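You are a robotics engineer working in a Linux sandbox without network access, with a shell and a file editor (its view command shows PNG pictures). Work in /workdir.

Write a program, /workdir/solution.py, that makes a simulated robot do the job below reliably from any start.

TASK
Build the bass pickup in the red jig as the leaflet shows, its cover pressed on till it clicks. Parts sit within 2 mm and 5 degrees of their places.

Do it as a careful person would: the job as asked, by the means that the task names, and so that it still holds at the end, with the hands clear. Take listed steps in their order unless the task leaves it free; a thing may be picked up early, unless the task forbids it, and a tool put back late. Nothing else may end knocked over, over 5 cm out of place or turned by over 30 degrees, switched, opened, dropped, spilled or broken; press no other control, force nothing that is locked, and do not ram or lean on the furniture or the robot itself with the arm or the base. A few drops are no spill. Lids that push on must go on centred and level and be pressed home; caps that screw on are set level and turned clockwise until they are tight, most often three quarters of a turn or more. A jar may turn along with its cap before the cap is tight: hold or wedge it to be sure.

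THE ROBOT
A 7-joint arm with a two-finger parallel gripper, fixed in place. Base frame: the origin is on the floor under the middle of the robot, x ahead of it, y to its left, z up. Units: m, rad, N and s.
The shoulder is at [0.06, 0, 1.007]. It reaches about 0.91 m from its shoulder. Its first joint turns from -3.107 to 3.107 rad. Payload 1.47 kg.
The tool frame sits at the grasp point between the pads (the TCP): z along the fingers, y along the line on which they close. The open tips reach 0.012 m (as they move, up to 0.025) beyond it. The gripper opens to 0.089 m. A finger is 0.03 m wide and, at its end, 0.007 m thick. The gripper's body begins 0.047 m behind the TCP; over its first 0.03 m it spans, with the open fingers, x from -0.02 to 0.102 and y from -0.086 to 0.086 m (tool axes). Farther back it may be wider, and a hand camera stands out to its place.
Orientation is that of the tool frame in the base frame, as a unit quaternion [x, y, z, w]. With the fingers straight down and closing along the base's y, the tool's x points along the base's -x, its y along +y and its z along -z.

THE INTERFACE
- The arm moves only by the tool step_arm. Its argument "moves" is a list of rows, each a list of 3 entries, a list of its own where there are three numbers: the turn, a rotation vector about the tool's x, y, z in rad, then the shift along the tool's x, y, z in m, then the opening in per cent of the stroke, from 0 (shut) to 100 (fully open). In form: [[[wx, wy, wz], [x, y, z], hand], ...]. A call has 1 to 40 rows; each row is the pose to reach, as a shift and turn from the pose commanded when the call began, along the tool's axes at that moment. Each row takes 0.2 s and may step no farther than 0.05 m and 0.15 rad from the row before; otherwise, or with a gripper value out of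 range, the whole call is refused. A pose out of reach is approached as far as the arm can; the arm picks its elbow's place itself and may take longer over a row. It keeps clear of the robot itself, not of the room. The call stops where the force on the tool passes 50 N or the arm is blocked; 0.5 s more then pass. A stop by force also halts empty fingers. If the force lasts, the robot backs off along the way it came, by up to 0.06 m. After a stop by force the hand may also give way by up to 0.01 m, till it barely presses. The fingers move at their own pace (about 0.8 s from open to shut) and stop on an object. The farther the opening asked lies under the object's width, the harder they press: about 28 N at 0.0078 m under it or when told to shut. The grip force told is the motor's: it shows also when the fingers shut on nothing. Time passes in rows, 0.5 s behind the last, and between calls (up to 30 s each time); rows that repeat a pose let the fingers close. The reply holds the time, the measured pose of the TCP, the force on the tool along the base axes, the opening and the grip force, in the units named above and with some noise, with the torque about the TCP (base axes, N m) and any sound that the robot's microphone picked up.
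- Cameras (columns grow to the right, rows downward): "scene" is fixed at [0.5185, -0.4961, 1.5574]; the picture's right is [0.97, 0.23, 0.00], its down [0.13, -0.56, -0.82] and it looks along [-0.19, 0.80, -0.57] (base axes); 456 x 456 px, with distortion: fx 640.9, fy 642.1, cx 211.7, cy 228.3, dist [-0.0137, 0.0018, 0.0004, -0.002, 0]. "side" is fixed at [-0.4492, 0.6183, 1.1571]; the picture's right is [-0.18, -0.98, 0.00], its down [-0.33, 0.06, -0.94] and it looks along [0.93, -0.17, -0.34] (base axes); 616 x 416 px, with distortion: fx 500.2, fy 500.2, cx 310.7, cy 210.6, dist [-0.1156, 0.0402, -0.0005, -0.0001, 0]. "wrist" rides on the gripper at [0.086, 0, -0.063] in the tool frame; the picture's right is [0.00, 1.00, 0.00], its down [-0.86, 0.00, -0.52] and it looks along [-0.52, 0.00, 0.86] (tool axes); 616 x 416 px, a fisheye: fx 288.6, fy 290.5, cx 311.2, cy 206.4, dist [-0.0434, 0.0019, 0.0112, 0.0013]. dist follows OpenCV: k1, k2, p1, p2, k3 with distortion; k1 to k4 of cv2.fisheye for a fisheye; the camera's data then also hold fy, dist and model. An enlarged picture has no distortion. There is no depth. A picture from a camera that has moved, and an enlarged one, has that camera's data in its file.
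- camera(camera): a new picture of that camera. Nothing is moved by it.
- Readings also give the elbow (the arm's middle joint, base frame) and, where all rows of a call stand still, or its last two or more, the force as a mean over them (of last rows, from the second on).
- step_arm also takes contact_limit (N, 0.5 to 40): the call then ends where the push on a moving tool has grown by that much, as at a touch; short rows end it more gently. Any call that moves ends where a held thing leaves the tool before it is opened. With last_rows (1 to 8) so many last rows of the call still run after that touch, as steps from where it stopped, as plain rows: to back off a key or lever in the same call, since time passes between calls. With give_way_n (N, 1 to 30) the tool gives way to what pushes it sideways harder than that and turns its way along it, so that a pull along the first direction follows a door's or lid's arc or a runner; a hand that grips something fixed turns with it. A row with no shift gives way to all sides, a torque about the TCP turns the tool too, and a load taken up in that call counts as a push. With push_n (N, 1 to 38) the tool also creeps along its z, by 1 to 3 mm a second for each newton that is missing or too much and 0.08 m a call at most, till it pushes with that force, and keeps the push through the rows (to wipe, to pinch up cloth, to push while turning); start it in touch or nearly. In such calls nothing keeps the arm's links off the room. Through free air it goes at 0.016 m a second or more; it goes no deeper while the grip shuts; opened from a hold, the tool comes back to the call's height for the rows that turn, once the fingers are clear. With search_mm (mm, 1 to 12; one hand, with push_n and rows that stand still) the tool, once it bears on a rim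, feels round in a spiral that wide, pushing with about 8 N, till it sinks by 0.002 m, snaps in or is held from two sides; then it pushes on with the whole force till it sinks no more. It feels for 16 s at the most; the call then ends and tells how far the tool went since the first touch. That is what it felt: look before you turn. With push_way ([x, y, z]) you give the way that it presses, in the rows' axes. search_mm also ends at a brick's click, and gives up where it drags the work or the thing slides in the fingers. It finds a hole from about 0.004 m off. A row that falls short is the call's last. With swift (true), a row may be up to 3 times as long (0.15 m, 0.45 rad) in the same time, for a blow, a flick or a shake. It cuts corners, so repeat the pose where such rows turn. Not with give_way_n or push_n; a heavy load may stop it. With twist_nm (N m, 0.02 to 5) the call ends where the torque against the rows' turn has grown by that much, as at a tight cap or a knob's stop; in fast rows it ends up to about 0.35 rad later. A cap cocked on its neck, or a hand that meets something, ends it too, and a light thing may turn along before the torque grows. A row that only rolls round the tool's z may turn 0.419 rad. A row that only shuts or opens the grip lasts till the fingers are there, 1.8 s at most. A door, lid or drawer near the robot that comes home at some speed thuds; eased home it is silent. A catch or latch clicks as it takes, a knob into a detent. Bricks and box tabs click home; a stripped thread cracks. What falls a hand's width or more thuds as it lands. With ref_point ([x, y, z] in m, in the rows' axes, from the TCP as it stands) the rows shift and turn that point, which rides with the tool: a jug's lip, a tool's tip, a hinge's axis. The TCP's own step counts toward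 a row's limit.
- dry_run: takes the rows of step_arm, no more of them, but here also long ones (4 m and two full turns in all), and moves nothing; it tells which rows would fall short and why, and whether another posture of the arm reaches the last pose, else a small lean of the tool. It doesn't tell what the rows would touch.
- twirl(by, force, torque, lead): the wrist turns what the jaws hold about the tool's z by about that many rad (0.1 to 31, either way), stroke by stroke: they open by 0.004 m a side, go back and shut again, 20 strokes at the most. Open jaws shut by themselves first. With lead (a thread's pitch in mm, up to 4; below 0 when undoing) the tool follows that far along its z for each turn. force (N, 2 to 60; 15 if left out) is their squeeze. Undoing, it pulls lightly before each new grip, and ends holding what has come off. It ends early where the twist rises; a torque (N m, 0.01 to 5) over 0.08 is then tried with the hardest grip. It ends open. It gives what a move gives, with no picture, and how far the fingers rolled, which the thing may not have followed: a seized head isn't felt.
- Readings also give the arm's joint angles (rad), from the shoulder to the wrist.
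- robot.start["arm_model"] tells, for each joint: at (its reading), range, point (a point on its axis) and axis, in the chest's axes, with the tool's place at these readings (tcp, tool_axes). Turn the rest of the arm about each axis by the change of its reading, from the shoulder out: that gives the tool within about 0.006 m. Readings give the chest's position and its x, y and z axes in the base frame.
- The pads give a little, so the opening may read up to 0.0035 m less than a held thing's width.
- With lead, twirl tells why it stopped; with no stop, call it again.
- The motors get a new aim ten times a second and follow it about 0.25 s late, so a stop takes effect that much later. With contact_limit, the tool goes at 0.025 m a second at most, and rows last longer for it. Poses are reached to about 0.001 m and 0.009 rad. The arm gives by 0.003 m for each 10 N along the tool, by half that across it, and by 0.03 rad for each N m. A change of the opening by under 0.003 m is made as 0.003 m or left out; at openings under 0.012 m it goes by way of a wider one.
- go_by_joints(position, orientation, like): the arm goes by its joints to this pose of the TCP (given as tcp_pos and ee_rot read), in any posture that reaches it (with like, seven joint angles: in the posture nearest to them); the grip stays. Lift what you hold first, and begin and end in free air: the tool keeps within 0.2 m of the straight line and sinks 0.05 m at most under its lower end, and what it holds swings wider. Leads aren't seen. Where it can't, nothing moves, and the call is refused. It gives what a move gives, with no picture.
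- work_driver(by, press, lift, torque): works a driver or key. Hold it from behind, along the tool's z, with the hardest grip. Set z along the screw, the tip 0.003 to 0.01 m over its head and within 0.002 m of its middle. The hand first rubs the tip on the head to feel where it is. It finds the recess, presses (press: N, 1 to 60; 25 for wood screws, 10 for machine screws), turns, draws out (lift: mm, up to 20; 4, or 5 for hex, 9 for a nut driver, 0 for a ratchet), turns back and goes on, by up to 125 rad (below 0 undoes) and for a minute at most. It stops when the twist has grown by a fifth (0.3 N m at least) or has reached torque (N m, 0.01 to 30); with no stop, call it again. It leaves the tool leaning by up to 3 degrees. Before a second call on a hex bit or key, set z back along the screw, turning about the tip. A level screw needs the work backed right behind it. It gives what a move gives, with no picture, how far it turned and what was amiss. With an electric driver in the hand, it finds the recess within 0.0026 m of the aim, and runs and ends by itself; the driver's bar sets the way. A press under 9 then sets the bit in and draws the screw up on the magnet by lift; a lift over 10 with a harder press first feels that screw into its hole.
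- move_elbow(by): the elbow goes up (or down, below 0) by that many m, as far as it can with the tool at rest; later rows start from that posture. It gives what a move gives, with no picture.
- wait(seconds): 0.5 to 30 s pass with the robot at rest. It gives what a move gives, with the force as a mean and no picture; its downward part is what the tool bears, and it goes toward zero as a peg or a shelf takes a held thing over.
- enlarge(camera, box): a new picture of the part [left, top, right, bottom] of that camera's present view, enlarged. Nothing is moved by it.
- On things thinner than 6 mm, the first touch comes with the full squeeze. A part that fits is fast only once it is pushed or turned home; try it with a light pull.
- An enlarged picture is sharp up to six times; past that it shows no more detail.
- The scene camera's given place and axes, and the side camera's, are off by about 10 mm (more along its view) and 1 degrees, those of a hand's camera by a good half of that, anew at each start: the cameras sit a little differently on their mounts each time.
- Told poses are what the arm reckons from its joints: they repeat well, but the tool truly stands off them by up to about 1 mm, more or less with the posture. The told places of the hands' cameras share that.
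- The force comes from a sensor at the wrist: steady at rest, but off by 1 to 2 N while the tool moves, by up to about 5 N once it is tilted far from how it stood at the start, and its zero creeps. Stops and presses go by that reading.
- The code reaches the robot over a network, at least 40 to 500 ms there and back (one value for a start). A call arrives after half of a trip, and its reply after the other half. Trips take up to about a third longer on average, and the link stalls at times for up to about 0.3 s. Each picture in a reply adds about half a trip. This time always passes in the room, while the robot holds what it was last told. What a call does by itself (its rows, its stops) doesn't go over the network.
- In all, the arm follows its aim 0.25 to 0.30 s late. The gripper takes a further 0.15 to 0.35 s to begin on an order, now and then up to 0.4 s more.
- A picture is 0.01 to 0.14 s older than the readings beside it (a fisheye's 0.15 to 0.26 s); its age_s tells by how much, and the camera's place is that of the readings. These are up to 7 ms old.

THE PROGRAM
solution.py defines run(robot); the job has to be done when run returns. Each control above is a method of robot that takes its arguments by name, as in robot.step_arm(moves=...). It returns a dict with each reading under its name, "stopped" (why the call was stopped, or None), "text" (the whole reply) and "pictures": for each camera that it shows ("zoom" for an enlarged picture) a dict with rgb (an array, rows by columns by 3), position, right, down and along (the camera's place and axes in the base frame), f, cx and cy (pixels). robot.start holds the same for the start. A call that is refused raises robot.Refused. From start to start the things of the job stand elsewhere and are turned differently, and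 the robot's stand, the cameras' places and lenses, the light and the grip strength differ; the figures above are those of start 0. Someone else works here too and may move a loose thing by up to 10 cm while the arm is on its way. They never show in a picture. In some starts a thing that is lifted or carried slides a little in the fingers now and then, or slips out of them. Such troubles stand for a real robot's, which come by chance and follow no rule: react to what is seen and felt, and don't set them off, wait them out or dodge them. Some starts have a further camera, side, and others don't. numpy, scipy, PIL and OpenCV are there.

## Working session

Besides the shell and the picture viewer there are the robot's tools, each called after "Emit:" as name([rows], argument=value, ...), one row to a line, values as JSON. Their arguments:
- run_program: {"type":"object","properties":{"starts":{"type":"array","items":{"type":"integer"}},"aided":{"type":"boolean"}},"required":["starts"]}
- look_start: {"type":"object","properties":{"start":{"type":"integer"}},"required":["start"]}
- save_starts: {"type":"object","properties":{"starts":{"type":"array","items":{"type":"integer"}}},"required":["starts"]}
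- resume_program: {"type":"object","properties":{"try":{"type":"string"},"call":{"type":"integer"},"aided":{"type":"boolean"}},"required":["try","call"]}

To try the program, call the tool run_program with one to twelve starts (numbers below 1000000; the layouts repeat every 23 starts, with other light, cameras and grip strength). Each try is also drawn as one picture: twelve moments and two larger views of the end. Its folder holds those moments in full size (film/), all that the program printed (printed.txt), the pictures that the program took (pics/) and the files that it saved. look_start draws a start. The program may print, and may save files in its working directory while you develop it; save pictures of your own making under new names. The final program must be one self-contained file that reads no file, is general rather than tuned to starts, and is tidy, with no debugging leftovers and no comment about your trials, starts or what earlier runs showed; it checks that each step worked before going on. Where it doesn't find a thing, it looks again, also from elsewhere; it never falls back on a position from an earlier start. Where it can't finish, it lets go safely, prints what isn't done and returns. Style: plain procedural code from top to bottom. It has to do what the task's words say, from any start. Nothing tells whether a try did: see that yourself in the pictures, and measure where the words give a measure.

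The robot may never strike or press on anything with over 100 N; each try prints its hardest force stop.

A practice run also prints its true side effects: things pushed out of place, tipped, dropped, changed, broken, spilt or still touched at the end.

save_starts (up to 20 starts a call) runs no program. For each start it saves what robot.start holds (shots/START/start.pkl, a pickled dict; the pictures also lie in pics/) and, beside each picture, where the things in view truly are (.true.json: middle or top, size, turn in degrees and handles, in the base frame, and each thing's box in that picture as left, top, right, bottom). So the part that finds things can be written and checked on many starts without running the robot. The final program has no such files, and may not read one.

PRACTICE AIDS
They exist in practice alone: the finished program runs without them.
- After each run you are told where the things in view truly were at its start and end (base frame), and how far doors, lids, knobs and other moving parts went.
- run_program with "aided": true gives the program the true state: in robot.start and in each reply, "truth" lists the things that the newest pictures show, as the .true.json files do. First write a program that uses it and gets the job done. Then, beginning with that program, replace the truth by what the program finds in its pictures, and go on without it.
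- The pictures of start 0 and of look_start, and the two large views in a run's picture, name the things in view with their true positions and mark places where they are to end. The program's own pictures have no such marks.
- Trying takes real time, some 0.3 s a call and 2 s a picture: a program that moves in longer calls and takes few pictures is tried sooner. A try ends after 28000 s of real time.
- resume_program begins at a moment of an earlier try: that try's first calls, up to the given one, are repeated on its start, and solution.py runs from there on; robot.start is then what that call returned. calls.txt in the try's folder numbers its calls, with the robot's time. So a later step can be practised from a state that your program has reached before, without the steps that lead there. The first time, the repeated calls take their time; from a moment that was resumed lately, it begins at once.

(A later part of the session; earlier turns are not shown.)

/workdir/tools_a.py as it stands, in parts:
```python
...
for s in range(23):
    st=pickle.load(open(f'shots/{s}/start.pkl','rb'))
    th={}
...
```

View /workdir/pics/m0.png

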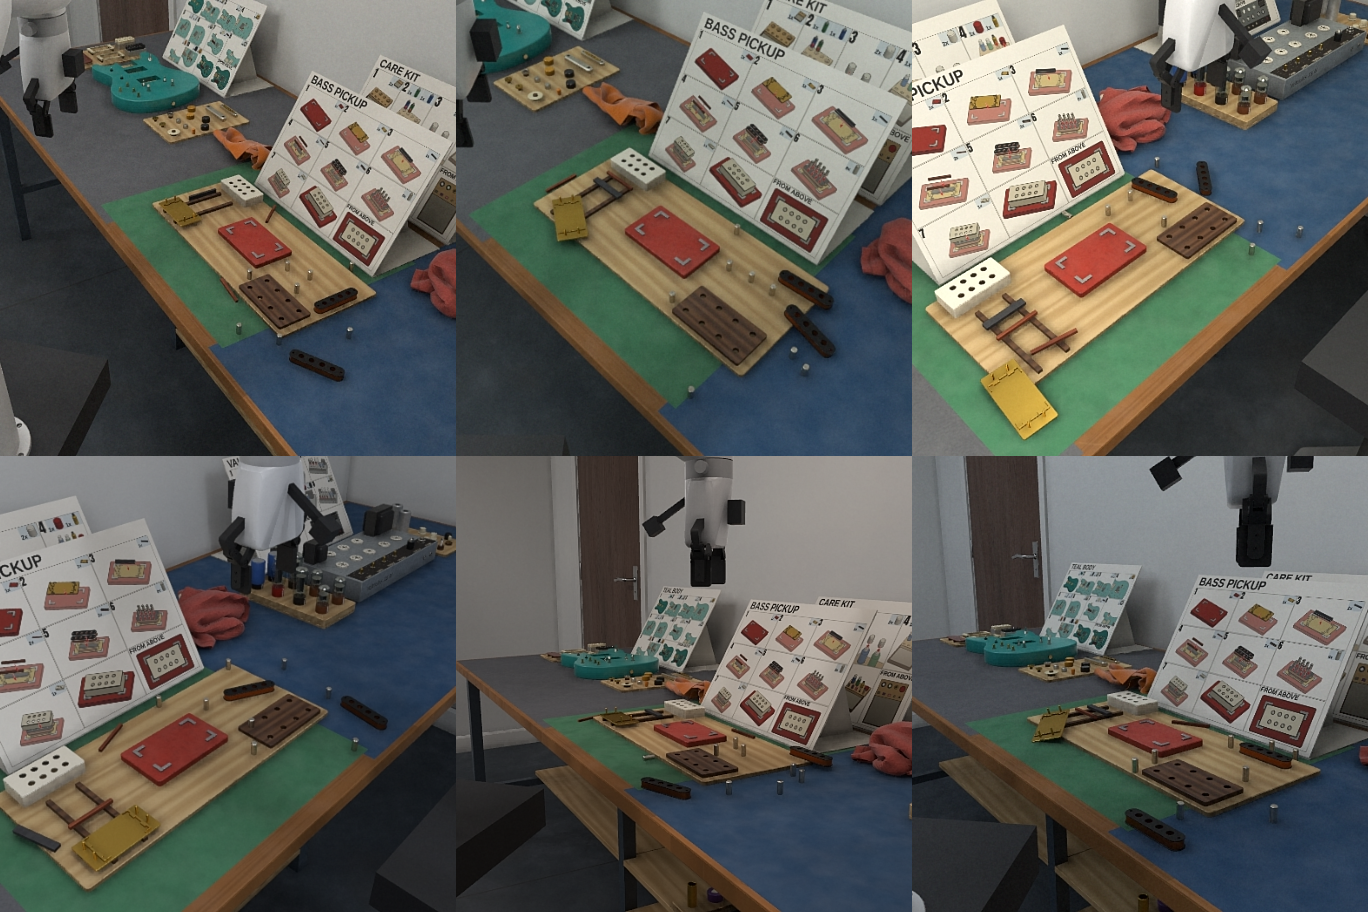

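View /workdir/pics/m12.png

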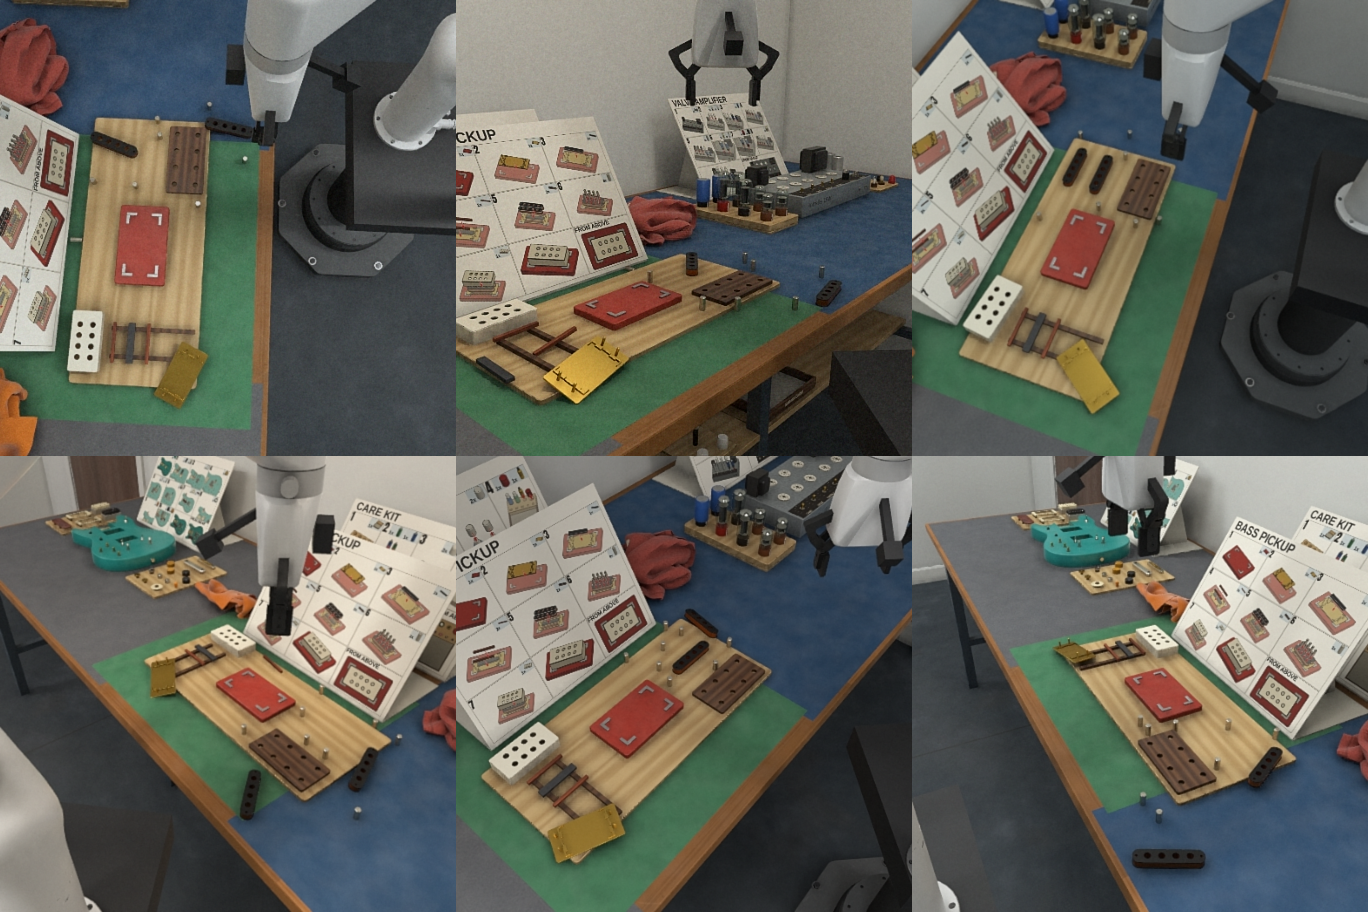

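```bash
cd /workdir; cat > solution.py <<'E'
import numpy as np, cv2
def run(robot):
    def save(n,r,k='zoom'):
        p=r['pictures'][k]
        cv2.imwrite(n+'.png',p['rgb'][...,::-1])
        print(n,{a:(b if a!='rgb' else b.shape) for a,b in p.items()}, r['t'])
    for i,b in enumerate([[205,10,325,130],[280,45,400,165],[335,80,455,200],[200,70,320,190],[255,110,375,230],[300,160,420,280],[70,140,220,260],[160,190,280,300],[200,260,400,400]]):
        save(f'z{i}',robot.enlarge(camera='scene',box=b))
    print(robot.start['truth'])
E
```

```text
(no output)
```

Emit:
run_program(starts=[1], aided=true)

```text
start 1: the program crashed; ended at 1 s after 1 calls; force stops 0; side effects: none; picture: runs/003_start1/film.png
truly, at the start (base frame, m): brass baseplate middle [0.122, 0.614, 0.763], turned 103.0 degrees; bar magnet middle [0.185, 0.694, 0.758], turned -45.0 degrees; wooden spacer middle [0.091, 0.724, 0.743], turned -136.0 degrees; wound coil middle [0.517, 0.376, 0.752], turned 126.0 degrees; wooden spacer middle [0.207, 0.716, 0.758], turned -45.0 degrees; wound coil middle [0.525, 0.454, 0.754], turned 139.0 degrees; steel pole piece middle [0.404, 0.5, 0.759], turned 44.0 degrees; steel pole piece middle [0.438, 0.475, 0.759], turned -98.0 degrees; steel pole piece middle [0.499, 0.309, 0.751], turned 174.0 degrees; steel pole piece middle [0.486, 0.337, 0.751], turned 86.0 degrees; steel pole piece middle [0.424, 0.584, 0.759], turned -22.0 degrees; steel pole piece middle [0.308, 0.433, 0.759], turned 89.0 degrees; steel pole piece middle [0.47, 0.448, 0.759], turned -104.0 degrees; steel pole piece middle [0.333, 0.273, 0.751], turned -159.0 degrees; white pickup cover middle [0.242, 0.751, 0.759], turned -45.0 degrees; red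 pickup jig middle [0.308, 0.562, 0.755], turned -45.0 degrees
truly, at the end (base frame, m): brass baseplate middle [0.122, 0.614, 0.763], turned 103.0 degrees; bar magnet middle [0.185, 0.694, 0.758], turned -45.0 degrees; wooden spacer middle [0.091, 0.724, 0.743], turned -136.0 degrees; wound coil middle [0.517, 0.376, 0.752], turned 126.0 degrees; wooden spacer middle [0.207, 0.716, 0.758], turned -45.0 degrees; wound coil middle [0.525, 0.454, 0.754], turned 139.0 degrees; steel pole piece middle [0.404, 0.5, 0.759], turned 44.0 degrees; steel pole piece middle [0.438, 0.475, 0.759], turned -98.0 degrees; steel pole piece middle [0.499, 0.309, 0.751], turned 174.0 degrees; steel pole piece middle [0.486, 0.337, 0.751], turned 86.0 degrees; steel pole piece middle [0.424, 0.584, 0.759], turned -22.0 degrees; steel pole piece middle [0.308, 0.433, 0.759], turned 89.0 degrees; steel pole piece middle [0.47, 0.448, 0.759], turned -104.0 degrees; steel pole piece middle [0.333, 0.273, 0.751], turned -159.0 degrees; white pickup cover middle [0.242, 0.751, 0.759], turned -45.0 degrees; red pickup jig middle [0.308, 0.562, 0.755], turned -45.0 degrees
Traceback (most recent call last):
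  File "solution.py", line 8, in run
    save(f'z{i}',robot.enlarge(camera='scene',box=b))
    ~~~~^^^^^^^^^^^^^^^^^^^^^^^^^^^^^^^^^^^^^^^^^^^^^
  File "solution.py", line 6, in save
    print(n,{a:(b if a!='rgb' else b.shape) for a,b in p.items()}, r['t'])
                                                                   ~^^^^^
KeyError: 't'
```

```bash
cd /workdir; sed -i "s/, r\['t'\])/, [k for k in r], r['text'])/" solution.py; ls runs/003_start1 runs/003_start1/*
```

```text
runs/003_start1/calls.txt
runs/003_start1/film.png
runs/003_start1/printed.txt
runs/003_start1/solution.py
runs/003_start1/z0.png

runs/003_start1:
calls.txt
film
film.png
pics
printed.txt
solution.py
z0.png

runs/003_start1/film:
00_0s.png
01_0s.png
02_0s.png
03_0s.png
04_0s.png
05_0s.png
06_1s.png
07_1s.png
08_1s.png
09_1s.png
10_1s.png
11_1s.png

runs/003_start1/pics:
000_scene.json
000_scene.png
000_side.json
000_side.png
000_wrist.json
000_wrist.png
001_zoom.json
001_zoom.png
```

Emit:
run_program(starts=[1], aided=true)

```text
start 1: the program ran to its end; ended at 5 s after 9 calls; force stops 0; side effects: none; picture: runs/004_start1/film.png
truly, at the start (base frame, m): brass baseplate middle [0.122, 0.614, 0.763], turned 103.0 degrees; bar magnet middle [0.185, 0.694, 0.758], turned -45.0 degrees; wooden spacer middle [0.091, 0.724, 0.743], turned -136.0 degrees; wound coil middle [0.517, 0.376, 0.752], turned 126.0 degrees; wooden spacer middle [0.207, 0.716, 0.758], turned -45.0 degrees; wound coil middle [0.525, 0.454, 0.754], turned 139.0 degrees; steel pole piece middle [0.404, 0.5, 0.759], turned 44.0 degrees; steel pole piece middle [0.438, 0.475, 0.759], turned -98.0 degrees; steel pole piece middle [0.499, 0.309, 0.751], turned 174.0 degrees; steel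 pole piece middle [0.486, 0.337, 0.751], turned 86.0 degrees; steel pole piece middle [0.424, 0.584, 0.759], turned -22.0 degrees; steel pole piece middle [0.308, 0.433, 0.759], turned 89.0 degrees; steel pole piece middle [0.47, 0.448, 0.759], turned -104.0 degrees; steel pole piece middle [0.333, 0.273, 0.751], turned -159.0 degrees; white pickup cover middle [0.242, 0.751, 0.759], turned -45.0 degrees; red pickup jig middle [0.308, 0.562, 0.755], turned -45.0 degrees
truly, at the end (base frame, m): brass baseplate middle [0.122, 0.614, 0.763], turned 103.0 degrees; bar magnet middle [0.185, 0.694, 0.758], turned -45.0 degrees; wooden spacer middle [0.091, 0.724, 0.743], turned -136.0 degrees; wound coil middle [0.517, 0.376, 0.752], turned 126.0 degrees; wooden spacer middle [0.207, 0.716, 0.758], turned -45.0 degrees; wound coil middle [0.525, 0.454, 0.754], turned 139.0 degrees; steel pole piece middle [0.404, 0.5, 0.759], turned 44.0 degrees; steel pole piece middle [0.438, 0.475, 0.759], turned -98.0 degrees; steel pole piece middle [0.499, 0.309, 0.751], turned 174.0 degrees; steel pole piece middle [0.486, 0.337, 0.751], turned 86.0 degrees; steel pole piece middle [0.424, 0.584, 0.759], turned -22.0 degrees; steel pole piece middle [0.308, 0.433, 0.759], turned 89.0 degrees; steel pole piece middle [0.47, 0.448, 0.759], turned -104.0 degrees; steel pole piece middle [0.333, 0.273, 0.751], turned -159.0 degrees; white pickup cover middle [0.242, 0.751, 0.759], turned -45.0 degrees; red pickup jig middle [0.308, 0.562, 0.755], turned -45.0 degrees
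s': 0.037, 'rgb': (456, 456, 3)} ['stopped', 'text', '2.27 times; it has an f, cx and cy of its own', 'truth', 'pictures'] 2.27 times; it has an f, cx and cy of its own
[{'name': 'brass baseplate', 'centre': [0.122, 0.614, 0.763], 'size': [0.108, 0.054, 0.017], 'yaw': 103.0, 'tilt': 0, 'foot_top_z': [0.755, 0.772]}, {'name': 'bar magnet', 'centre': [0.185, 0.694, 0.758], 'size': [0.072, 0.013, 0.006], 'yaw': -45.0, 'tilt': 0, 'foot_top_z': [0.755, 0.761]}, {'name': 'wooden spacer', 'centre': [0.091, 0.724, 0.743], 'size': [0.072, 0.006, 0.006], 'yaw': -136.0, 'tilt': 180, 'foot_top_z': [0.74, 0.746]}, {'name': 'wound coil', 'centre': [0.517, 0.376, 0.752], 'size': [0.098, 0.022, 0.013], 'yaw': 126.0, 'tilt': 6, 'foot_top_z': [0.74, 0.764]}, {'name': 'wooden spacer', 'centre': [0.207, 0.716, 0.758], 'size': [0.072, 0.006, 0.006], 'yaw': -45.0, 'tilt': 0, 'foot_top_z': [0.755, 0.761]}, {'name': 'wound coil', 'centre': [0.525, 0.454, 0.754], 'size': [0.098, 0.022, 0.013], 'yaw': 139.0, 'tilt': 0, 'foot_top_z': [0.748, 0.761]}, {'name': 'steel pole piece', 'centre': [0.404, 0.5, 0.759], 'size': [0.01, 0.01, 0.022], 'yaw': 44.0, 'tilt': 0, 'foot_top_z': [0.748, 0.77]}, {'name': 'steel pole piece', 'centre': [0.438, 0.475, 0.759], 'size': [0.01, 0.01, 0.022], 'yaw': -98.0, 'tilt': 0, 'foot_top_z': [0.748, 0.77]}, {'name': 'steel pole piece', 'centre': [0.499, 0.309, 0.751], 'size': [0.01, 0.01, 0.022], 'yaw': 174.0, 'tilt': 0, 'foot_top_z': [0.74, 0.762]}, {'name': 'steel pole piece', 'centre': [0.486, 0.337, 0.751], 'size': [0.01, 0.01, 0.022], 'yaw': 86.0, 'tilt': 0, 'foot_top_z': [0.74, 0.762]}, {'name': 'steel pole piece', 'centre': [0.424, 0.584, 0.759], 'size': [0.01, 0.01, 0.022], 'yaw': -22.0, 'tilt': 0, 'foot_top_z': [0.748, 0.77]}, {'name': 'steel pole piece', 'centre':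 [0.308, 0.433, 0.759], 'size': [0.01, 0.01, 0.022], 'yaw': 89.0, 'tilt': 0, 'foot_top_z': [0.748, 0.77]}, {'name': 'steel pole piece', 'centre': [0.47, 0.448, 0.759], 'size': [0.01, 0.01, 0.022], 'yaw': -104.0, 'tilt': 0, 'foot_top_z': [0.748, 0.77]}, {'name': 'steel pole piece', 'centre': [0.333, 0.273, 0.751], 'size': [0.01, 0.01, 0.022], 'yaw': -159.0, 'tilt': 0, 'foot_top_z': [0.74, 0.762]}, {'name': 'white pickup cover', 'centre': [0.242, 0.751, 0.759], 'size': [0.106, 0.053, 0.022], 'yaw': -45.0, 'tilt': 0, 'foot_top_z': [0.748, 0.77]}, {'name': 'red pickup jig', 'centre': [0.308, 0.562, 0.755], 'size': [0.15, 0.092, 0.015], 'yaw': -45.0, 'tilt': 0, 'foot_top_z': [0.748, 0.763]}]
```

```bash
cd /workdir; python3 -c "
import cv2,numpy as np
g=[cv2.resize(cv2.imread(f'runs/004_start1/z{i}.png'),(456,456)) for i in range(9)]
cv2.imwrite('pics/a.png',np.vstack([np.hstack(g[i:i+3]) for i in (0,3,6)]))"
```

```text
(no output)
```

View /workdir/pics/a.png

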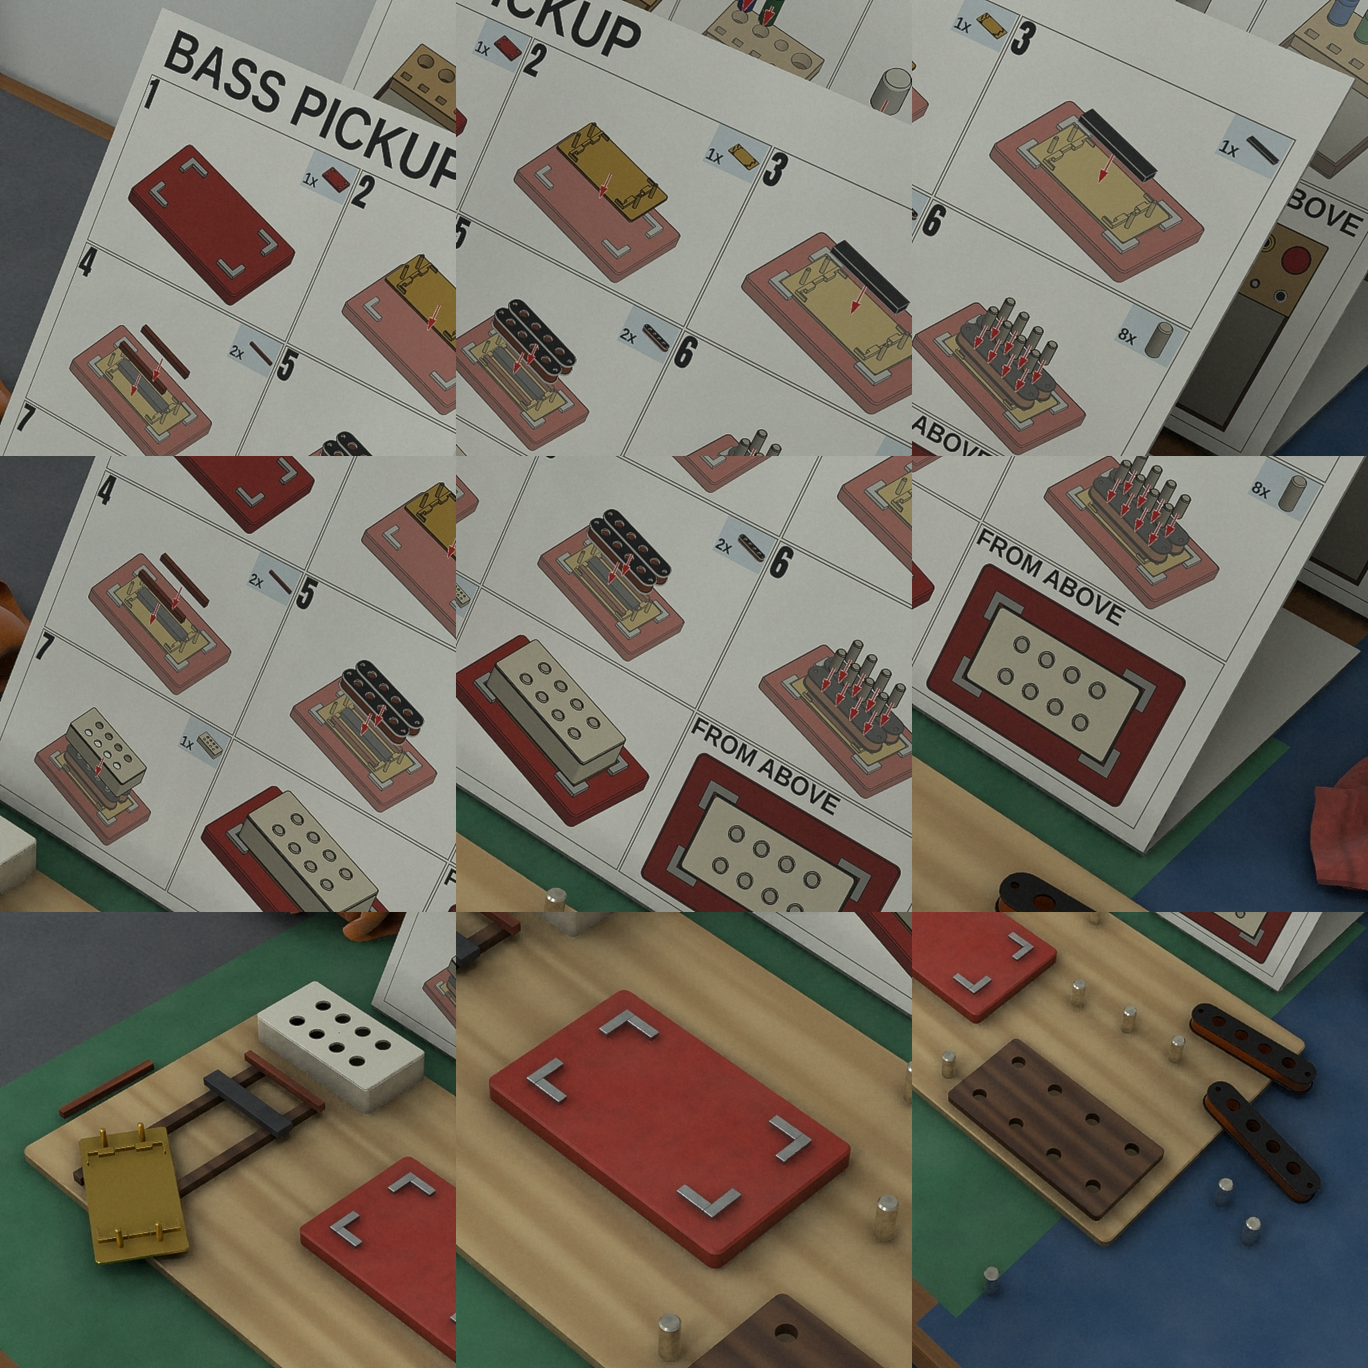

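```bash
cd /workdir; mkdir -p dev; cat > dev/lib0.py <<'E'
import numpy as np, cv2, pickle, time
from scipy.spatial.transform import Rotation as Rot
S={}
def note(r):
    if 'tcp_pos' in r:
        S['p']=np.array(r['tcp_pos']); S['R']=Rot.from_quat(r['ee_rot']).as_matrix(); S['r']=r
    return r
def down(yaw,tilt=0):
    return Rot.from_euler('z',yaw).as_matrix()@np.diag([-1.,1,-1])@Rot.from_euler('y',tilt).as_matrix()
def go(robot,p,R,hand=100,v=0.045,w=0.14,**kw):
    d=S['R'].T@(np.array(p)-S['p']); rv=Rot.from_matrix(S['R'].T@R).as_rotvec()
    n=int(max(1,np.ceil(np.linalg.norm(d)/v),np.ceil(np.linalg.norm(rv)/w)))
    rows=[[(rv*k/n).tolist(),(d*k/n).tolist(),hand] for k in range(1,n+1)]
    r=note(robot.step_arm(moves=rows,**kw))
    print('go',np.round(p,4),'err mm',np.round((S['p']-p)*1e3,1),'rot',np.round(Rot.from_matrix(S['R']@R.T).as_rotvec(),4),r['stopped'],r.get('t'),list(r['pictures']) if 'pictures' in r else None)
    return r
def cam_pose(target,dist,yaw,tilt):
    R=down(yaw,tilt); a=R@np.array([-0.5168,0,0.8561])
    return np.array(target)-a*dist-R@np.array([0.086,0,-0.063]),R
LOG=[]
def keep(n,r):
    for k,p in r['pictures'].items():
        LOG.append((n,k,p,{a:b for a,b in S['r'].items() if a not in('pictures','truth')}))
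        cv2.imwrite(f'{n}_{k}.png',p['rgb'][...,::-1])
    pickle.dump(LOG,open('log.pkl','wb'))
E
cat dev/lib0.py > solution.py; cat >> solution.py <<'E'
def run(robot):
    note(robot.start)
    T={t['name']:t for t in robot.start['truth']}
    T0=time.time()
    for nm in ['red pickup jig','brass baseplate','bar magnet','white pickup cover','wound coil']:
        c=T[nm]['centre']
        p,R=cam_pose(c,0.2,np.radians(45),np.radians(31))
        r=go(robot,p,R)
        r=go(robot,p,R)
        print(r['text'],time.time()-T0)
        r=robot.camera(camera='wrist'); keep(nm.split()[-1],r)
        print(r['text'],time.time()-T0)
        r=robot.enlarge(camera='wrist',box=[311-125,206-85,311+125,206+85]); keep(nm.split()[-1],r)
        print(r['text'],time.time()-T0,{a:(b if a!='rgb' else b.shape) for a,b in r['pictures']['zoom'].items()})
    print('.'*1500)
E
```

```text
(no output)
```

Emit:
run_program(starts=[1], aided=true)

```text
start 1: the program ran to its end; ended at 20 s after 20 calls; force stops 0; side effects: none; picture: runs/005_start1/film.png
truly, at the start (base frame, m): brass baseplate middle [0.122, 0.614, 0.763], turned 103.0 degrees; bar magnet middle [0.185, 0.694, 0.758], turned -45.0 degrees; wooden spacer middle [0.091, 0.724, 0.743], turned -136.0 degrees; wound coil middle [0.517, 0.376, 0.752], turned 126.0 degrees; wooden spacer middle [0.207, 0.716, 0.758], turned -45.0 degrees; wound coil middle [0.525, 0.454, 0.754], turned 139.0 degrees; steel pole piece middle [0.404, 0.5, 0.759], turned 44.0 degrees; steel pole piece middle [0.438, 0.475, 0.759], turned -98.0 degrees; steel pole piece middle [0.499, 0.309, 0.751], turned 174.0 degrees; steel pole piece middle [0.486, 0.337, 0.751], turned 86.0 degrees; steel pole piece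 middle [0.424, 0.584, 0.759], turned -22.0 degrees; steel pole piece middle [0.308, 0.433, 0.759], turned 89.0 degrees; steel pole piece middle [0.47, 0.448, 0.759], turned -104.0 degrees; steel pole piece middle [0.333, 0.273, 0.751], turned -159.0 degrees; white pickup cover middle [0.242, 0.751, 0.759], turned -45.0 degrees; red pickup jig middle [0.308, 0.562, 0.755], turned -45.0 degrees
truly, at the end (base frame, m): brass baseplate middle [0.122, 0.614, 0.763], turned 103.0 degrees; bar magnet middle [0.185, 0.694, 0.758], turned -45.0 degrees; wooden spacer middle [0.091, 0.724, 0.743], turned -136.0 degrees; wound coil middle [0.517, 0.376, 0.752], turned 126.0 degrees; wooden spacer middle [0.207, 0.716, 0.758], turned -45.0 degrees; wound coil middle [0.525, 0.454, 0.754], turned 139.0 degrees; steel pole piece middle [0.404, 0.5, 0.759], turned 44.0 degrees; steel pole piece middle [0.438, 0.475, 0.759], turned -98.0 degrees; steel pole piece middle [0.499, 0.309, 0.751], turned 174.0 degrees; steel pole piece middle [0.486, 0.337, 0.751], turned 86.0 degrees; steel pole piece middle [0.424, 0.584, 0.759], turned -22.0 degrees; steel pole piece middle [0.308, 0.433, 0.759], turned 89.0 degrees; steel pole piece middle [0.47, 0.448, 0.759], turned -104.0 degrees; steel pole piece middle [0.333, 0.273, 0.751], turned -159.0 degrees; white pickup cover middle [0.242, 0.751, 0.759], turned -45.0 degrees; red pickup jig middle [0.308, 0.562, 0.755], turned -45.0 degrees
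539 0.4829 0.8557] err mm [-274.6   84.4   32.3] rot [ 0.0416 -0.0877 -0.1267] None 18.8 []
t: 18.8
tcp_pos: [0.2793, 0.5673, 0.888]
ee_rot: [-0.312, 0.924, -0.084, -0.206]
force: [-0.1, -0.1, -0.3]
moment: [-0.01, 0.0, 0.01]
finger_gap: 0.0889
finger_force: 0.1
joint angles: [1.103, 1.232, 0.131, 0.318, 0.075, 1.998, -2.606]
elbow: [0.186, 0.2652, 1.0552]
out of reach, approached as far as the arm can: row 1 (row 1: the arm is stretched; short by 0.037 m and 0.017 rad)
joints allow a turn about the tool's z of: [5.76, -0.524]
chest position: [0.0002, -0.0001, 1.0071]
chest axes: [[1.0, 0.0, 0.0], [0.0, 1.0, 0.0], [0.0, 0.0, 1.0]] 36.08194398880005
taken 37.931267738342285
2.20 times; it has an f, cx and cy of its own 40.295557737350464 {'position': array([0.2363, 0.5393, 0.9828]), 'right': array([-0.6109,  0.7912, -0.0283]), 'down': array([0.7861, 0.6105, 0.0965]), 'along': array([ 0.0936,  0.0367, -0.995 ]), 'f': 635.9, 'cx': 308.4, 'cy': 308.8, 'age_s': 0.19, 'rgb': (616, 616, 3)}
.........................................................................................................................................................................................................................................................................................................................................................................................................................................................................................................................................................................................................................................................................................................................................................................................................................................................................................................................................................................................................................................................................................................................................................................................................................................................................................................................................................................................................................................................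...................................................................................................
```

View /workdir/pics/a.png

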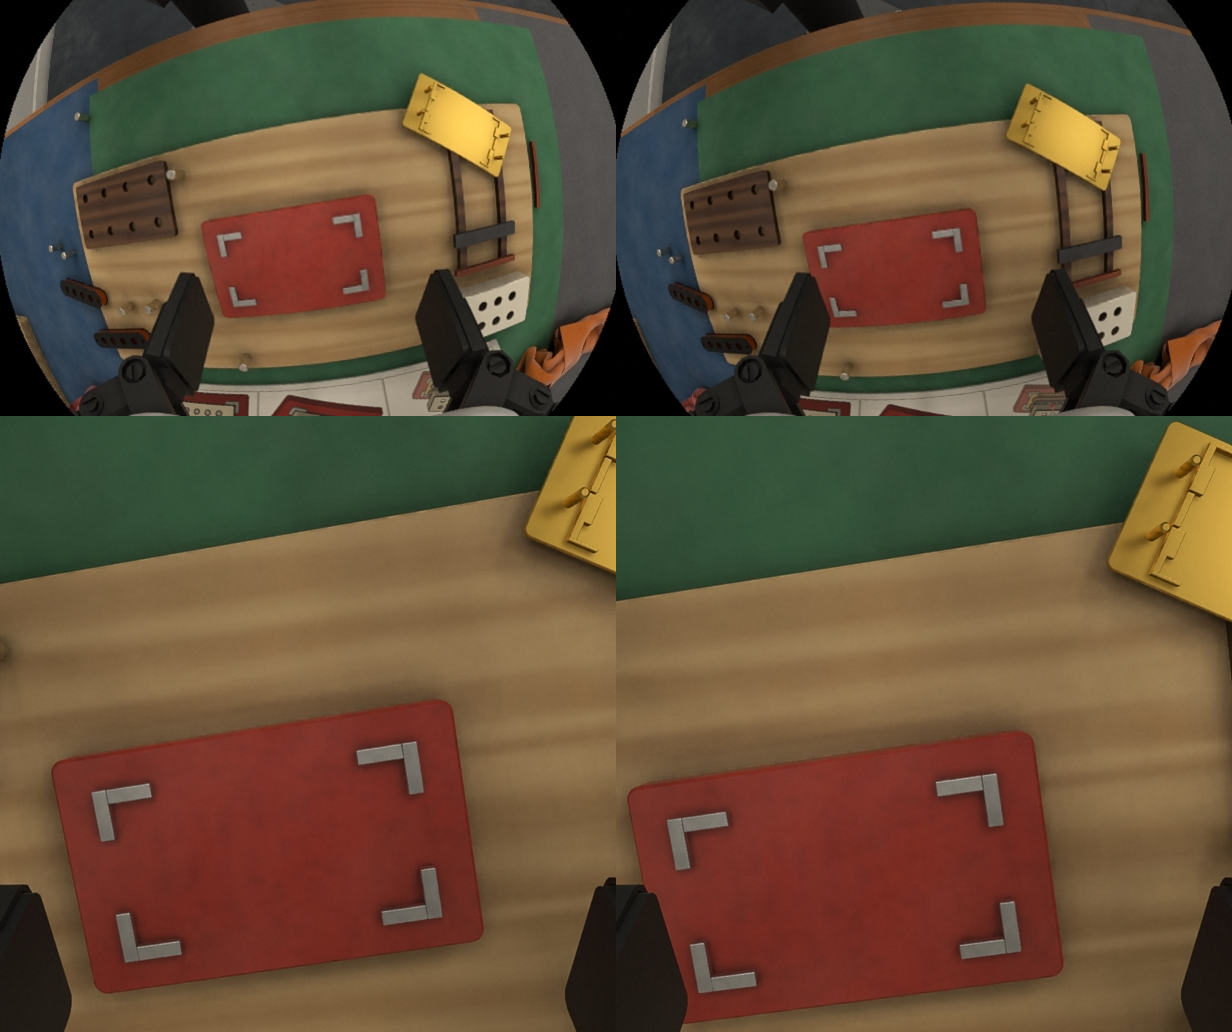

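```bash
cd /workdir; cat > dev/truth.py <<'E'
import pickle,json,glob,numpy as np
def load(s):
    th={}
    for f in glob.glob(f'/workdir/shots/{s%23}/pics/*.true.json'):
        for t in json.load(open(f))['things']:
            th[(t['name'],tuple(t['centre']))]=t
    return list(th.values())
E
cat > dev/k.py <<'E'
import sys; sys.path.insert(0,'dev')
from truth import *
from scipy.spatial.transform import Rotation as Rot
for s in range(23):
    T=load(s); out={}
    for t in T:
        n=t['name'].split()[-1]; r=np.hypot(t['centre'][0]-.06,t['centre'][1])
        out.setdefault(n,[]).append(r)
    print(s,{k:(round(min(v),2),round(max(v),2)) if len(v)>1 else round(v[0],2) for k,v in out.items()}.__repr__().replace('np.float64',''))
st=pickle.load(open('shots/0/start.pkl','rb'));m=st['arm_model']
def fk(q):
    R=np.eye(3);p=np.zeros(3)
    for a,o,d in zip(m['axis'],m['point'],np.array(q)-m['at']):
        a=np.array(a)/np.linalg.norm(a);r=Rot.from_rotvec(a*d).as_matrix()
        p=p+R@(o-r@o);R=R@r
    return p+R@m['tcp']+[0,0,1.007],R@np.array(m['tool_axes']).T
print(fk([1.103, 1.232, 0.131, 0.318, 0.075, 1.998, -2.606]))
print(Rot.from_quat([-0.312, 0.924, -0.084, -0.206]).as_matrix())
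print(fk(np.zeros(7)))
for s in (2,5): print(pickle.load(open(f'shots/{s}/start.pkl','rb'))['arm_model'])
E
python3 dev/k.py
```

```text
0 {'baseplate': (0.68), 'magnet': (0.76), 'spacer': ((0.52), (0.78)), 'coil': ((0.53), (0.65)), 'piece': ((0.45), (0.75)), 'cover': (0.82)}
1 {'baseplate': (0.62), 'magnet': (0.71), 'spacer': ((0.72), (0.73)), 'coil': ((0.59), (0.65)), 'piece': ((0.39), (0.69)), 'cover': (0.77), 'jig': (0.61)}
2 {'baseplate': (0.63), 'magnet': (0.65), 'spacer': ((0.58), (0.63)), 'coil': ((0.48), (0.52)), 'piece': ((0.25), (0.63)), 'cover': (0.71), 'jig': (0.53)}
3 {'baseplate': (0.56), 'magnet': (0.66), 'spacer': ((0.59), (0.62)), 'coil': ((0.3), (0.48)), 'piece': ((0.26), (0.59)), 'cover': (0.68), 'jig': (0.51)}
4 {'baseplate': (0.64), 'magnet': (0.71), 'spacer': ((0.67), (0.69)), 'coil': ((0.39), (0.69)), 'piece': ((0.46), (0.62)), 'cover': (0.77), 'jig': (0.61)}
5 {'baseplate': (0.56), 'magnet': (0.67), 'spacer': ((0.64), (0.67)), 'coil': ((0.33), (0.61)), 'piece': ((0.38), (0.65)), 'cover': (0.73), 'valve': (0.7)}
6 {'baseplate': (0.5), 'magnet': (0.61), 'spacer': ((0.56), (0.62)), 'coil': ((0.47), (0.54)), 'piece': ((0.28), (0.6)), 'cover': (0.65), 'valve': (0.66)}
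7 {'baseplate': (0.48), 'magnet': (0.62), 'spacer': ((0.53), (0.64)), 'coil': ((0.48), (0.54)), 'piece': ((0.33), (0.55)), 'cover': (0.64), 'jig': (0.47)}
8 {'baseplate': (0.71), 'magnet': (0.75), 'spacer': ((0.72), (0.77)), 'coil': ((0.46), (0.65)), 'piece': ((0.5), (0.73)), 'cover': (0.82), 'jig': (0.66)}
9 {'baseplate': (0.6), 'magnet': (0.67), 'spacer': ((0.64), (0.69)), 'coil': ((0.55), (0.61)), 'piece': ((0.44), (0.63)), 'cover': (0.75)}
10 {'baseplate': (0.61), 'magnet': (0.7), 'spacer': ((0.47), (0.75)), 'coil': ((0.55), (0.61)), 'piece': ((0.37), (0.71)), 'cover': (0.76), 'jig': (0.59)}
11 {'baseplate': (0.68), 'magnet': (0.71), 'spacer': ((0.73), (0.78)), 'coil': ((0.46), (0.6)), 'piece': ((0.38), (0.73)), 'cover': (0.77), 'valve': (0.75)}
12 {'baseplate': (0.66), 'magnet': (0.69), 'spacer': ((0.67), (0.71)), 'coil': ((0.35), (0.58)), 'piece': ((0.33), (0.69)), 'cover': (0.75), 'jig': (0.58)}
13 {'baseplate': (0.54), 'magnet': (0.66), 'spacer': ((0.6), (0.66)), 'coil': ((0.34), (0.57)), 'piece': ((0.34), (0.65)), 'cover': (0.7), 'jig': (0.55)}
14 {'baseplate': (0.64), 'magnet': (0.69), 'spacer': ((0.67), (0.71)), 'coil': ((0.54), (0.59)), 'piece': ((0.41), (0.65)), 'cover': (0.74), 'jig': (0.58)}
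15 {'baseplate': (0.56), 'magnet': (0.67), 'spacer': ((0.64), (0.69)), 'coil': ((0.35), (0.54)), 'piece': ((0.46), (0.65)), 'cover': (0.73), 'jig': (0.57)}
16 {'baseplate': (0.69), 'magnet': (0.73), 'spacer': ((0.71), (0.75)), 'coil': ((0.56), (0.6)), 'piece': ((0.51), (0.68)), 'cover': (0.79), 'board': (0.61)}
17 {'baseplate': (0.65), 'magnet': (0.69), 'spacer': ((0.67), (0.71)), 'coil': ((0.33), (0.55)), 'piece': ((0.35), (0.62)), 'cover': (0.75), 'jig': (0.58)}
18 {'baseplate': (0.62), 'magnet': (0.71), 'spacer': ((0.67), (0.72)), 'coil': ((0.5), (0.63)), 'piece': ((0.33), (0.7)), 'cover': (0.76), 'jig': (0.59)}
19 {'baseplate': (0.52), 'magnet': (0.59), 'spacer': ((0.56), (0.59)), 'coil': ((0.34), (0.46)), 'piece': ((0.26), (0.58)), 'cover': (0.7), 'jig': (0.49)}
20 {'baseplate': (0.57), 'magnet': (0.67), 'spacer': ((0.65), (0.77)), 'coil': ((0.55), (0.59)), 'piece': ((0.37), (0.62)), 'cover': (0.73), 'jig': (0.57)}
21 {'baseplate': (0.58), 'magnet': (0.68), 'spacer': ((0.71), (0.71)), 'coil': ((0.59), (0.65)), 'piece': ((0.42), (0.73)), 'cover': (0.75), 'valve': (0.77)}
22 {'baseplate': (0.47), 'magnet': (0.54), 'spacer': ((0.41), (0.63)), 'coil': ((0.63), (0.65)), 'piece': ((0.48), (0.7)), 'cover': (0.62)}
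(array([0.27886011, 0.56744534, 0.88826476]), array([[-0.71993824, -0.61252616, -0.32634497],
       [-0.54359251,  0.78999765, -0.28356888],
       [ 0.43150495, -0.02675363, -0.90171387]]))
[[-0.72061099 -0.61081018 -0.32807122]
 [-0.54163652  0.79132771 -0.28360244]
 [ 0.4328391  -0.02667168 -0.90107654]]
(array([-4.10044041e-02,  1.00563847e-04,  1.88935338e+00]), array([[-1.00000019e+00,  1.57707667e-05, -1.48352410e-04],
       [-1.56518867e-05, -1.00000017e+00,  7.35257383e-06],
       [-1.48202307e-04,  7.55491385e-06,  1.00000011e+00]]))
{'at': [1.64742, -0.58311, -1.02416, 2.08026, -0.49812, 1.41197, -2.34886], 'range': [[-3.05433, 3.05433], [-2.02458, 2.05949], [-3.05433, 3.05433], [-0.05236, 3.15905], [-3.05433, 3.05433], [-1.65806, 3.10669], [-3.05433, 3.05433]], 'point': [[0.06, 0.0, 0.0], [0.06, 0.0, 0.0], [0.0723, -0.1609, 0.2446], [0.1153, -0.1347, 0.2596], [0.3868, 0.0876, 0.2731], [0.3868, 0.0876, 0.2731], [0.4404, 0.1416, 0.1761]], 'axis': [[0.0, 0.0, 1.0], [-0.9971, -0.0765, 0.0], [0.0421, -0.5491, 0.8347], [-0.5729, 0.6712, 0.4704], [0.6941, 0.7026, -0.1572], [-0.7116, 0.7026, -0.0015], [0.0018, -0.0003, -1.0]], 'slides': [False, False, False, False, False, False, False], 'tcp': [0.4407, 0.1416, 0.0263], 'tool_axes': [[-1.0, 0.001, -0.0018], [0.001, 1.0, -0.0003], [0.0018, -0.0003, -1.0]]}
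{'at': [0.81716, -0.19722, -0.20193, 1.96803, -0.04032, 1.36694, -2.51432], 'range': [[-3.05433, 3.05433], [-2.02458, 2.05949], [-3.05433, 3.05433], [-0.05236, 3.15905], [-3.05433, 3.05433], [-1.65806, 3.10669], [-3.05433, 3.05433]], 'point': [[0.06, 0.0, 0.0], [0.06, 0.0, 0.0], [0.0207, -0.0419, 0.2873], [0.0629, -0.0123, 0.2974], [0.349, 0.1912, 0.3039], [0.349, 0.1912, 0.3039], [0.4105, 0.2359, 0.207]], 'axis': [[0.0, 0.0, 1.0], [-0.7292, 0.6843, 0.0], [-0.1341, -0.1429, 0.9806], [-0.5799, 0.8138, 0.0393], [0.7929, 0.5748, -0.2023], [-0.5869, 0.8096, -0.0001], [0.0002, 0.0, -1.0]], 'slides': [False, False, False, False, False, False, False], 'tcp': [0.4106, 0.2358, 0.0572], 'tool_axes': [[-1.0, 0.0, -0.0002], [0.0, 1.0, 0.0], [0.0002, 0.0, -1.0]]}
```

```bash
cd /workdir; cat > dev/lib0.py <<'E'
import numpy as np, cv2, pickle, time
from scipy.spatial.transform import Rotation as Rot
S={}
SH=np.array([0.06,0,1.007])
def note(r):
    if 'tcp_pos' in r:
        S['p']=np.array(r['tcp_pos']); S['R']=Rot.from_quat(r['ee_rot']).as_matrix(); S['r']=r
    return r
def ori(h,tilt=(0,0)):
    return Rot.from_rotvec([tilt[0],tilt[1],0]).as_matrix()@Rot.from_euler('z',h).as_matrix()@np.diag([1.,-1,-1])
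def split(p,R):
    az=np.arctan2(p[1],p[0]-.06); z=R[:,2]; ax=np.cross([0,0,-1],z); n=np.linalg.norm(ax)
    t=ax/n*np.arctan2(n,-z[2]) if n>1e-9 else np.zeros(3)
    x=Rot.from_rotvec(-t).as_matrix()@R[:,0]
    h=(np.arctan2(x[1],x[0])-az+np.pi)%(2*np.pi)-np.pi
    return np.array([np.hypot(p[0]-.06,p[1]),az,p[2],h,t[0],t[1]])
def join(u):
    return np.array([.06+u[0]*np.cos(u[1]),u[0]*np.sin(u[1]),u[2]]),ori(u[3]+u[1],u[4:6])
def rows(robot,poses,hand,**kw):
    while poses:
        p0,R0=S['cp'],S['cR']; mv=[]
        for p,R in poses[:18]:
            mv.append([Rot.from_matrix(R0.T@R).as_rotvec().tolist(),(R0.T@(p-p0)).tolist(),hand])
        S['cp'],S['cR']=poses[len(mv)-1]; poses=poses[len(mv):]
        r=note(robot.step_arm(moves=mv,**kw))
        if r['stopped'] or 'out of reach' in r['text']:
            print('STOP',r['stopped'],r['text']); S['cp'],S['cR']=S['p'],S['R']; break
    return r
def go(robot,p,R,hand=100,v=0.045,w=0.14,**kw):
    a,b=split(S['cp'],S['cR']),split(p,R)
    n=int(max(1,np.ceil((np.linalg.norm(p-S['cp'])*1.15)/v),np.ceil((abs(b[3]+b[1]-a[3]-a[1])+np.linalg.norm(b[4:]-a[4:]))/w)))
    r=rows(robot,[join(a+(b-a)*k/n) for k in range(1,n+1)],hand,**kw)
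    print('go',np.round(p,3),'err mm',np.round((S['p']-p)*1e3,1),'rot',np.round(Rot.from_matrix(S['R']@R.T).as_rotvec(),4),r.get('t'),r['joint angles'],r['force'])
    return r
def begin(robot):
    note(robot.start); S['cp'],S['cR']=S['p'],S['R']
def cam_pose(target,dist,h,tilt=(0,0),aim=(-0.5168,0,0.8561)):
    R=ori(h,tilt); a=R@(np.array(aim)/np.linalg.norm(aim))
    return np.array(target)-a*dist-R@np.array([0.086,0,-0.063]),R
LOG=[]
def keep(n,r):
    for k,p in r['pictures'].items():
        LOG.append((n,k,p,{a:b for a,b in S['r'].items() if a not in('pictures','truth')},r.get('truth')))
def dump():
    pickle.dump(LOG,open('log.pkl','wb')); print('\n'*1500)
def zoom(robot,n,half,c=(311,206)):
    r=robot.enlarge(camera='wrist',box=[c[0]-half,c[1]-half,c[0]+half,c[1]+half]); keep(n,r)
E
cat dev/lib0.py > solution.py; cat >> solution.py <<'E'
def run(robot):
    begin(robot)
    T={t['name']:t for t in robot.start['truth']}
    c=np.array([0.515,0.23,0.763])
    az=np.arctan2(c[1],c[0]-.06)
    d=np.radians
    for h,t in [(-150,(0,0)),(-90,(0,0)),(-30,(0,0)),(30,(0,0)),(90,(0,0)),(150,(0,0)),(90,(-.4,0)),(90,(0.3,0)),(90,(0,-.4)),(-90,(0.4,0)),(-90,(-.3,0)),(-90,(0,-.4))]:
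        go(robot,*cam_pose(c,0.21,az+d(h),t))
        robot.wait(seconds=0.5)
        zoom(robot,'jig',135)
    for nm,c in [('plate',[0.435, 0.41, 0.757]),('cover',[0.602, 0.41, 0.77]),('magnet',[0.513,0.483,0.754]),('spacer',[0.491,0.41,0.761]),('coil',[0.535,0.03,0.761]),('pole',[0.463,0.108,0.765])]:
        az=np.arctan2(c[1],c[0]-.06)
        for h in (-120,-30,60,150):
            if nm=='cover' and h==-30: h=-70
            go(robot,*cam_pose(c,0.17,az+d(h)))
            robot.wait(seconds=0.5)
            zoom(robot,nm,{'pole':50,'magnet':80,'spacer':80}.get(nm,110))
    for o in (100,60,25,10,0):
        p,R=cam_pose([0.47,0.3,0.75],0.2,d(120))
        go(robot,p,R,hand=o); rows(robot,[(p,R)]*5,o)
        print(S['r']['finger_gap'])
        keep('fing',robot.camera(camera='wrist'))
        zoom(robot,'fing',140 if o>50 else 80,(311,275 if o>50 else 300))
    dump()
E
```

```text
(no output)
```

Emit:
run_program(starts=[3], aided=true)

```text
start 3: the program ran to its end; ended at 207 s after 137 calls; force stops 0; side effects: none; picture: runs/006_start3/film.png
truly, at the start (base frame, m): brass baseplate middle [0.435, 0.41, 0.763], turned -90.0 degrees; bar magnet middle [0.513, 0.483, 0.751], turned 16.0 degrees; wooden spacer middle [0.491, 0.41, 0.758], turned -90.0 degrees; wound coil middle [0.535, 0.03, 0.754], turned -115.0 degrees; wooden spacer middle [0.612, 0.282, 0.751], turned 114.0 degrees; wound coil middle [0.356, -0.063, 0.746], turned -10.0 degrees; steel pole piece middle [0.622, 0.169, 0.759], turned -153.0 degrees; steel pole piece middle [0.463, 0.108, 0.759], turned 75.0 degrees; steel pole piece middle [0.549, -0.089, 0.751], turned 177.0 degrees; steel pole piece middle [0.618, -0.005, 0.759], turned 42.0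 degrees; steel pole piece middle [0.42, 0.152, 0.759], turned -159.0 degrees; steel pole piece middle [0.557, 0.118, 0.759], turned -70.0 degrees; steel pole piece middle [0.43, -0.065, 0.751], turned -155.0 degrees; steel pole piece middle [0.316, 0.028, 0.751], turned -176.0 degrees; white pickup cover middle [0.602, 0.41, 0.759], turned -90.0 degrees; red pickup jig middle [0.515, 0.23, 0.755], turned -90.0 degrees
truly, at the end (base frame, m): brass baseplate middle [0.435, 0.41, 0.763], turned -90.0 degrees; bar magnet middle [0.513, 0.483, 0.751], turned 16.0 degrees; wooden spacer middle [0.491, 0.41, 0.758], turned -90.0 degrees; wound coil middle [0.535, 0.03, 0.754], turned -115.0 degrees; wooden spacer middle [0.612, 0.282, 0.751], turned 114.0 degrees; wound coil middle [0.356, -0.063, 0.746], turned -10.0 degrees; steel pole piece middle [0.622, 0.169, 0.759], turned -153.0 degrees; steel pole piece middle [0.463, 0.108, 0.759], turned 75.0 degrees; steel pole piece middle [0.549, -0.089, 0.751], turned 177.0 degrees; steel pole piece middle [0.618, -0.005, 0.759], turned 42.0 degrees; steel pole piece middle [0.42, 0.152, 0.759], turned -159.0 degrees; steel pole piece middle [0.557, 0.118, 0.759], turned -70.0 degrees; steel pole piece middle [0.43, -0.065, 0.751], turned -155.0 degrees; steel pole piece middle [0.316, 0.028, 0.751], turned -176.0 degrees; white pickup cover middle [0.602, 0.41, 0.759], turned -90.0 degrees; red pickup jig middle [0.515, 0.23, 0.755], turned -90.0 degrees
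01, -0.204, 2.409, 0.005, 0.721, -1.045] [0.1, -0.2, 0.2]
go [0.461 0.108 0.848] err mm [-0.3 -0.2 -0. ] rot [ 0.0034 -0.0045  0.0031] 187.5 [0.436, 0.003, -0.173, 2.417, 0.002, 0.717, -2.621] [0.0, 0.1, -0.1]
go [0.461 0.315 0.858] err mm [-0.2 -0.1 -0. ] rot [-0.0045  0.0003  0.0017] 190.7 [0.689, 0.265, -0.024, 2.037, 0.003, 0.841, -1.433] [0.2, -0.2, -0.1]
0.0888
go [0.461 0.315 0.858] err mm [-0.6 -0.  -0.1] rot [-0.0017  0.001  -0.0018] 194.3 [0.689, 0.265, -0.023, 2.039, 0.005, 0.84, -1.429] [0.2, -0.4, 0.3]
0.0529
go [0.461 0.315 0.858] err mm [-0.7 -0.  -0.1] rot [-0.0017  0.001  -0.0018] 197.8 [0.689, 0.265, -0.023, 2.039, 0.005, 0.84, -1.429] [0.2, -0.5, 0.3]
0.0218
go [0.461 0.315 0.858] err mm [-0.7 -0.  -0.1] rot [-0.0017  0.001  -0.0018] 201.2 [0.689, 0.265, -0.023, 2.039, 0.005, 0.84, -1.429] [0.1, -0.4, 0.2]
0.0081
go [0.461 0.315 0.858] err mm [-0.7 -0.  -0.1] rot [-0.0017  0.001  -0.0018] 204.5 [0.689, 0.265, -0.023, 2.039, 0.005, 0.84, -1.429] [0.3, -0.4, 0.2]
0.0
```

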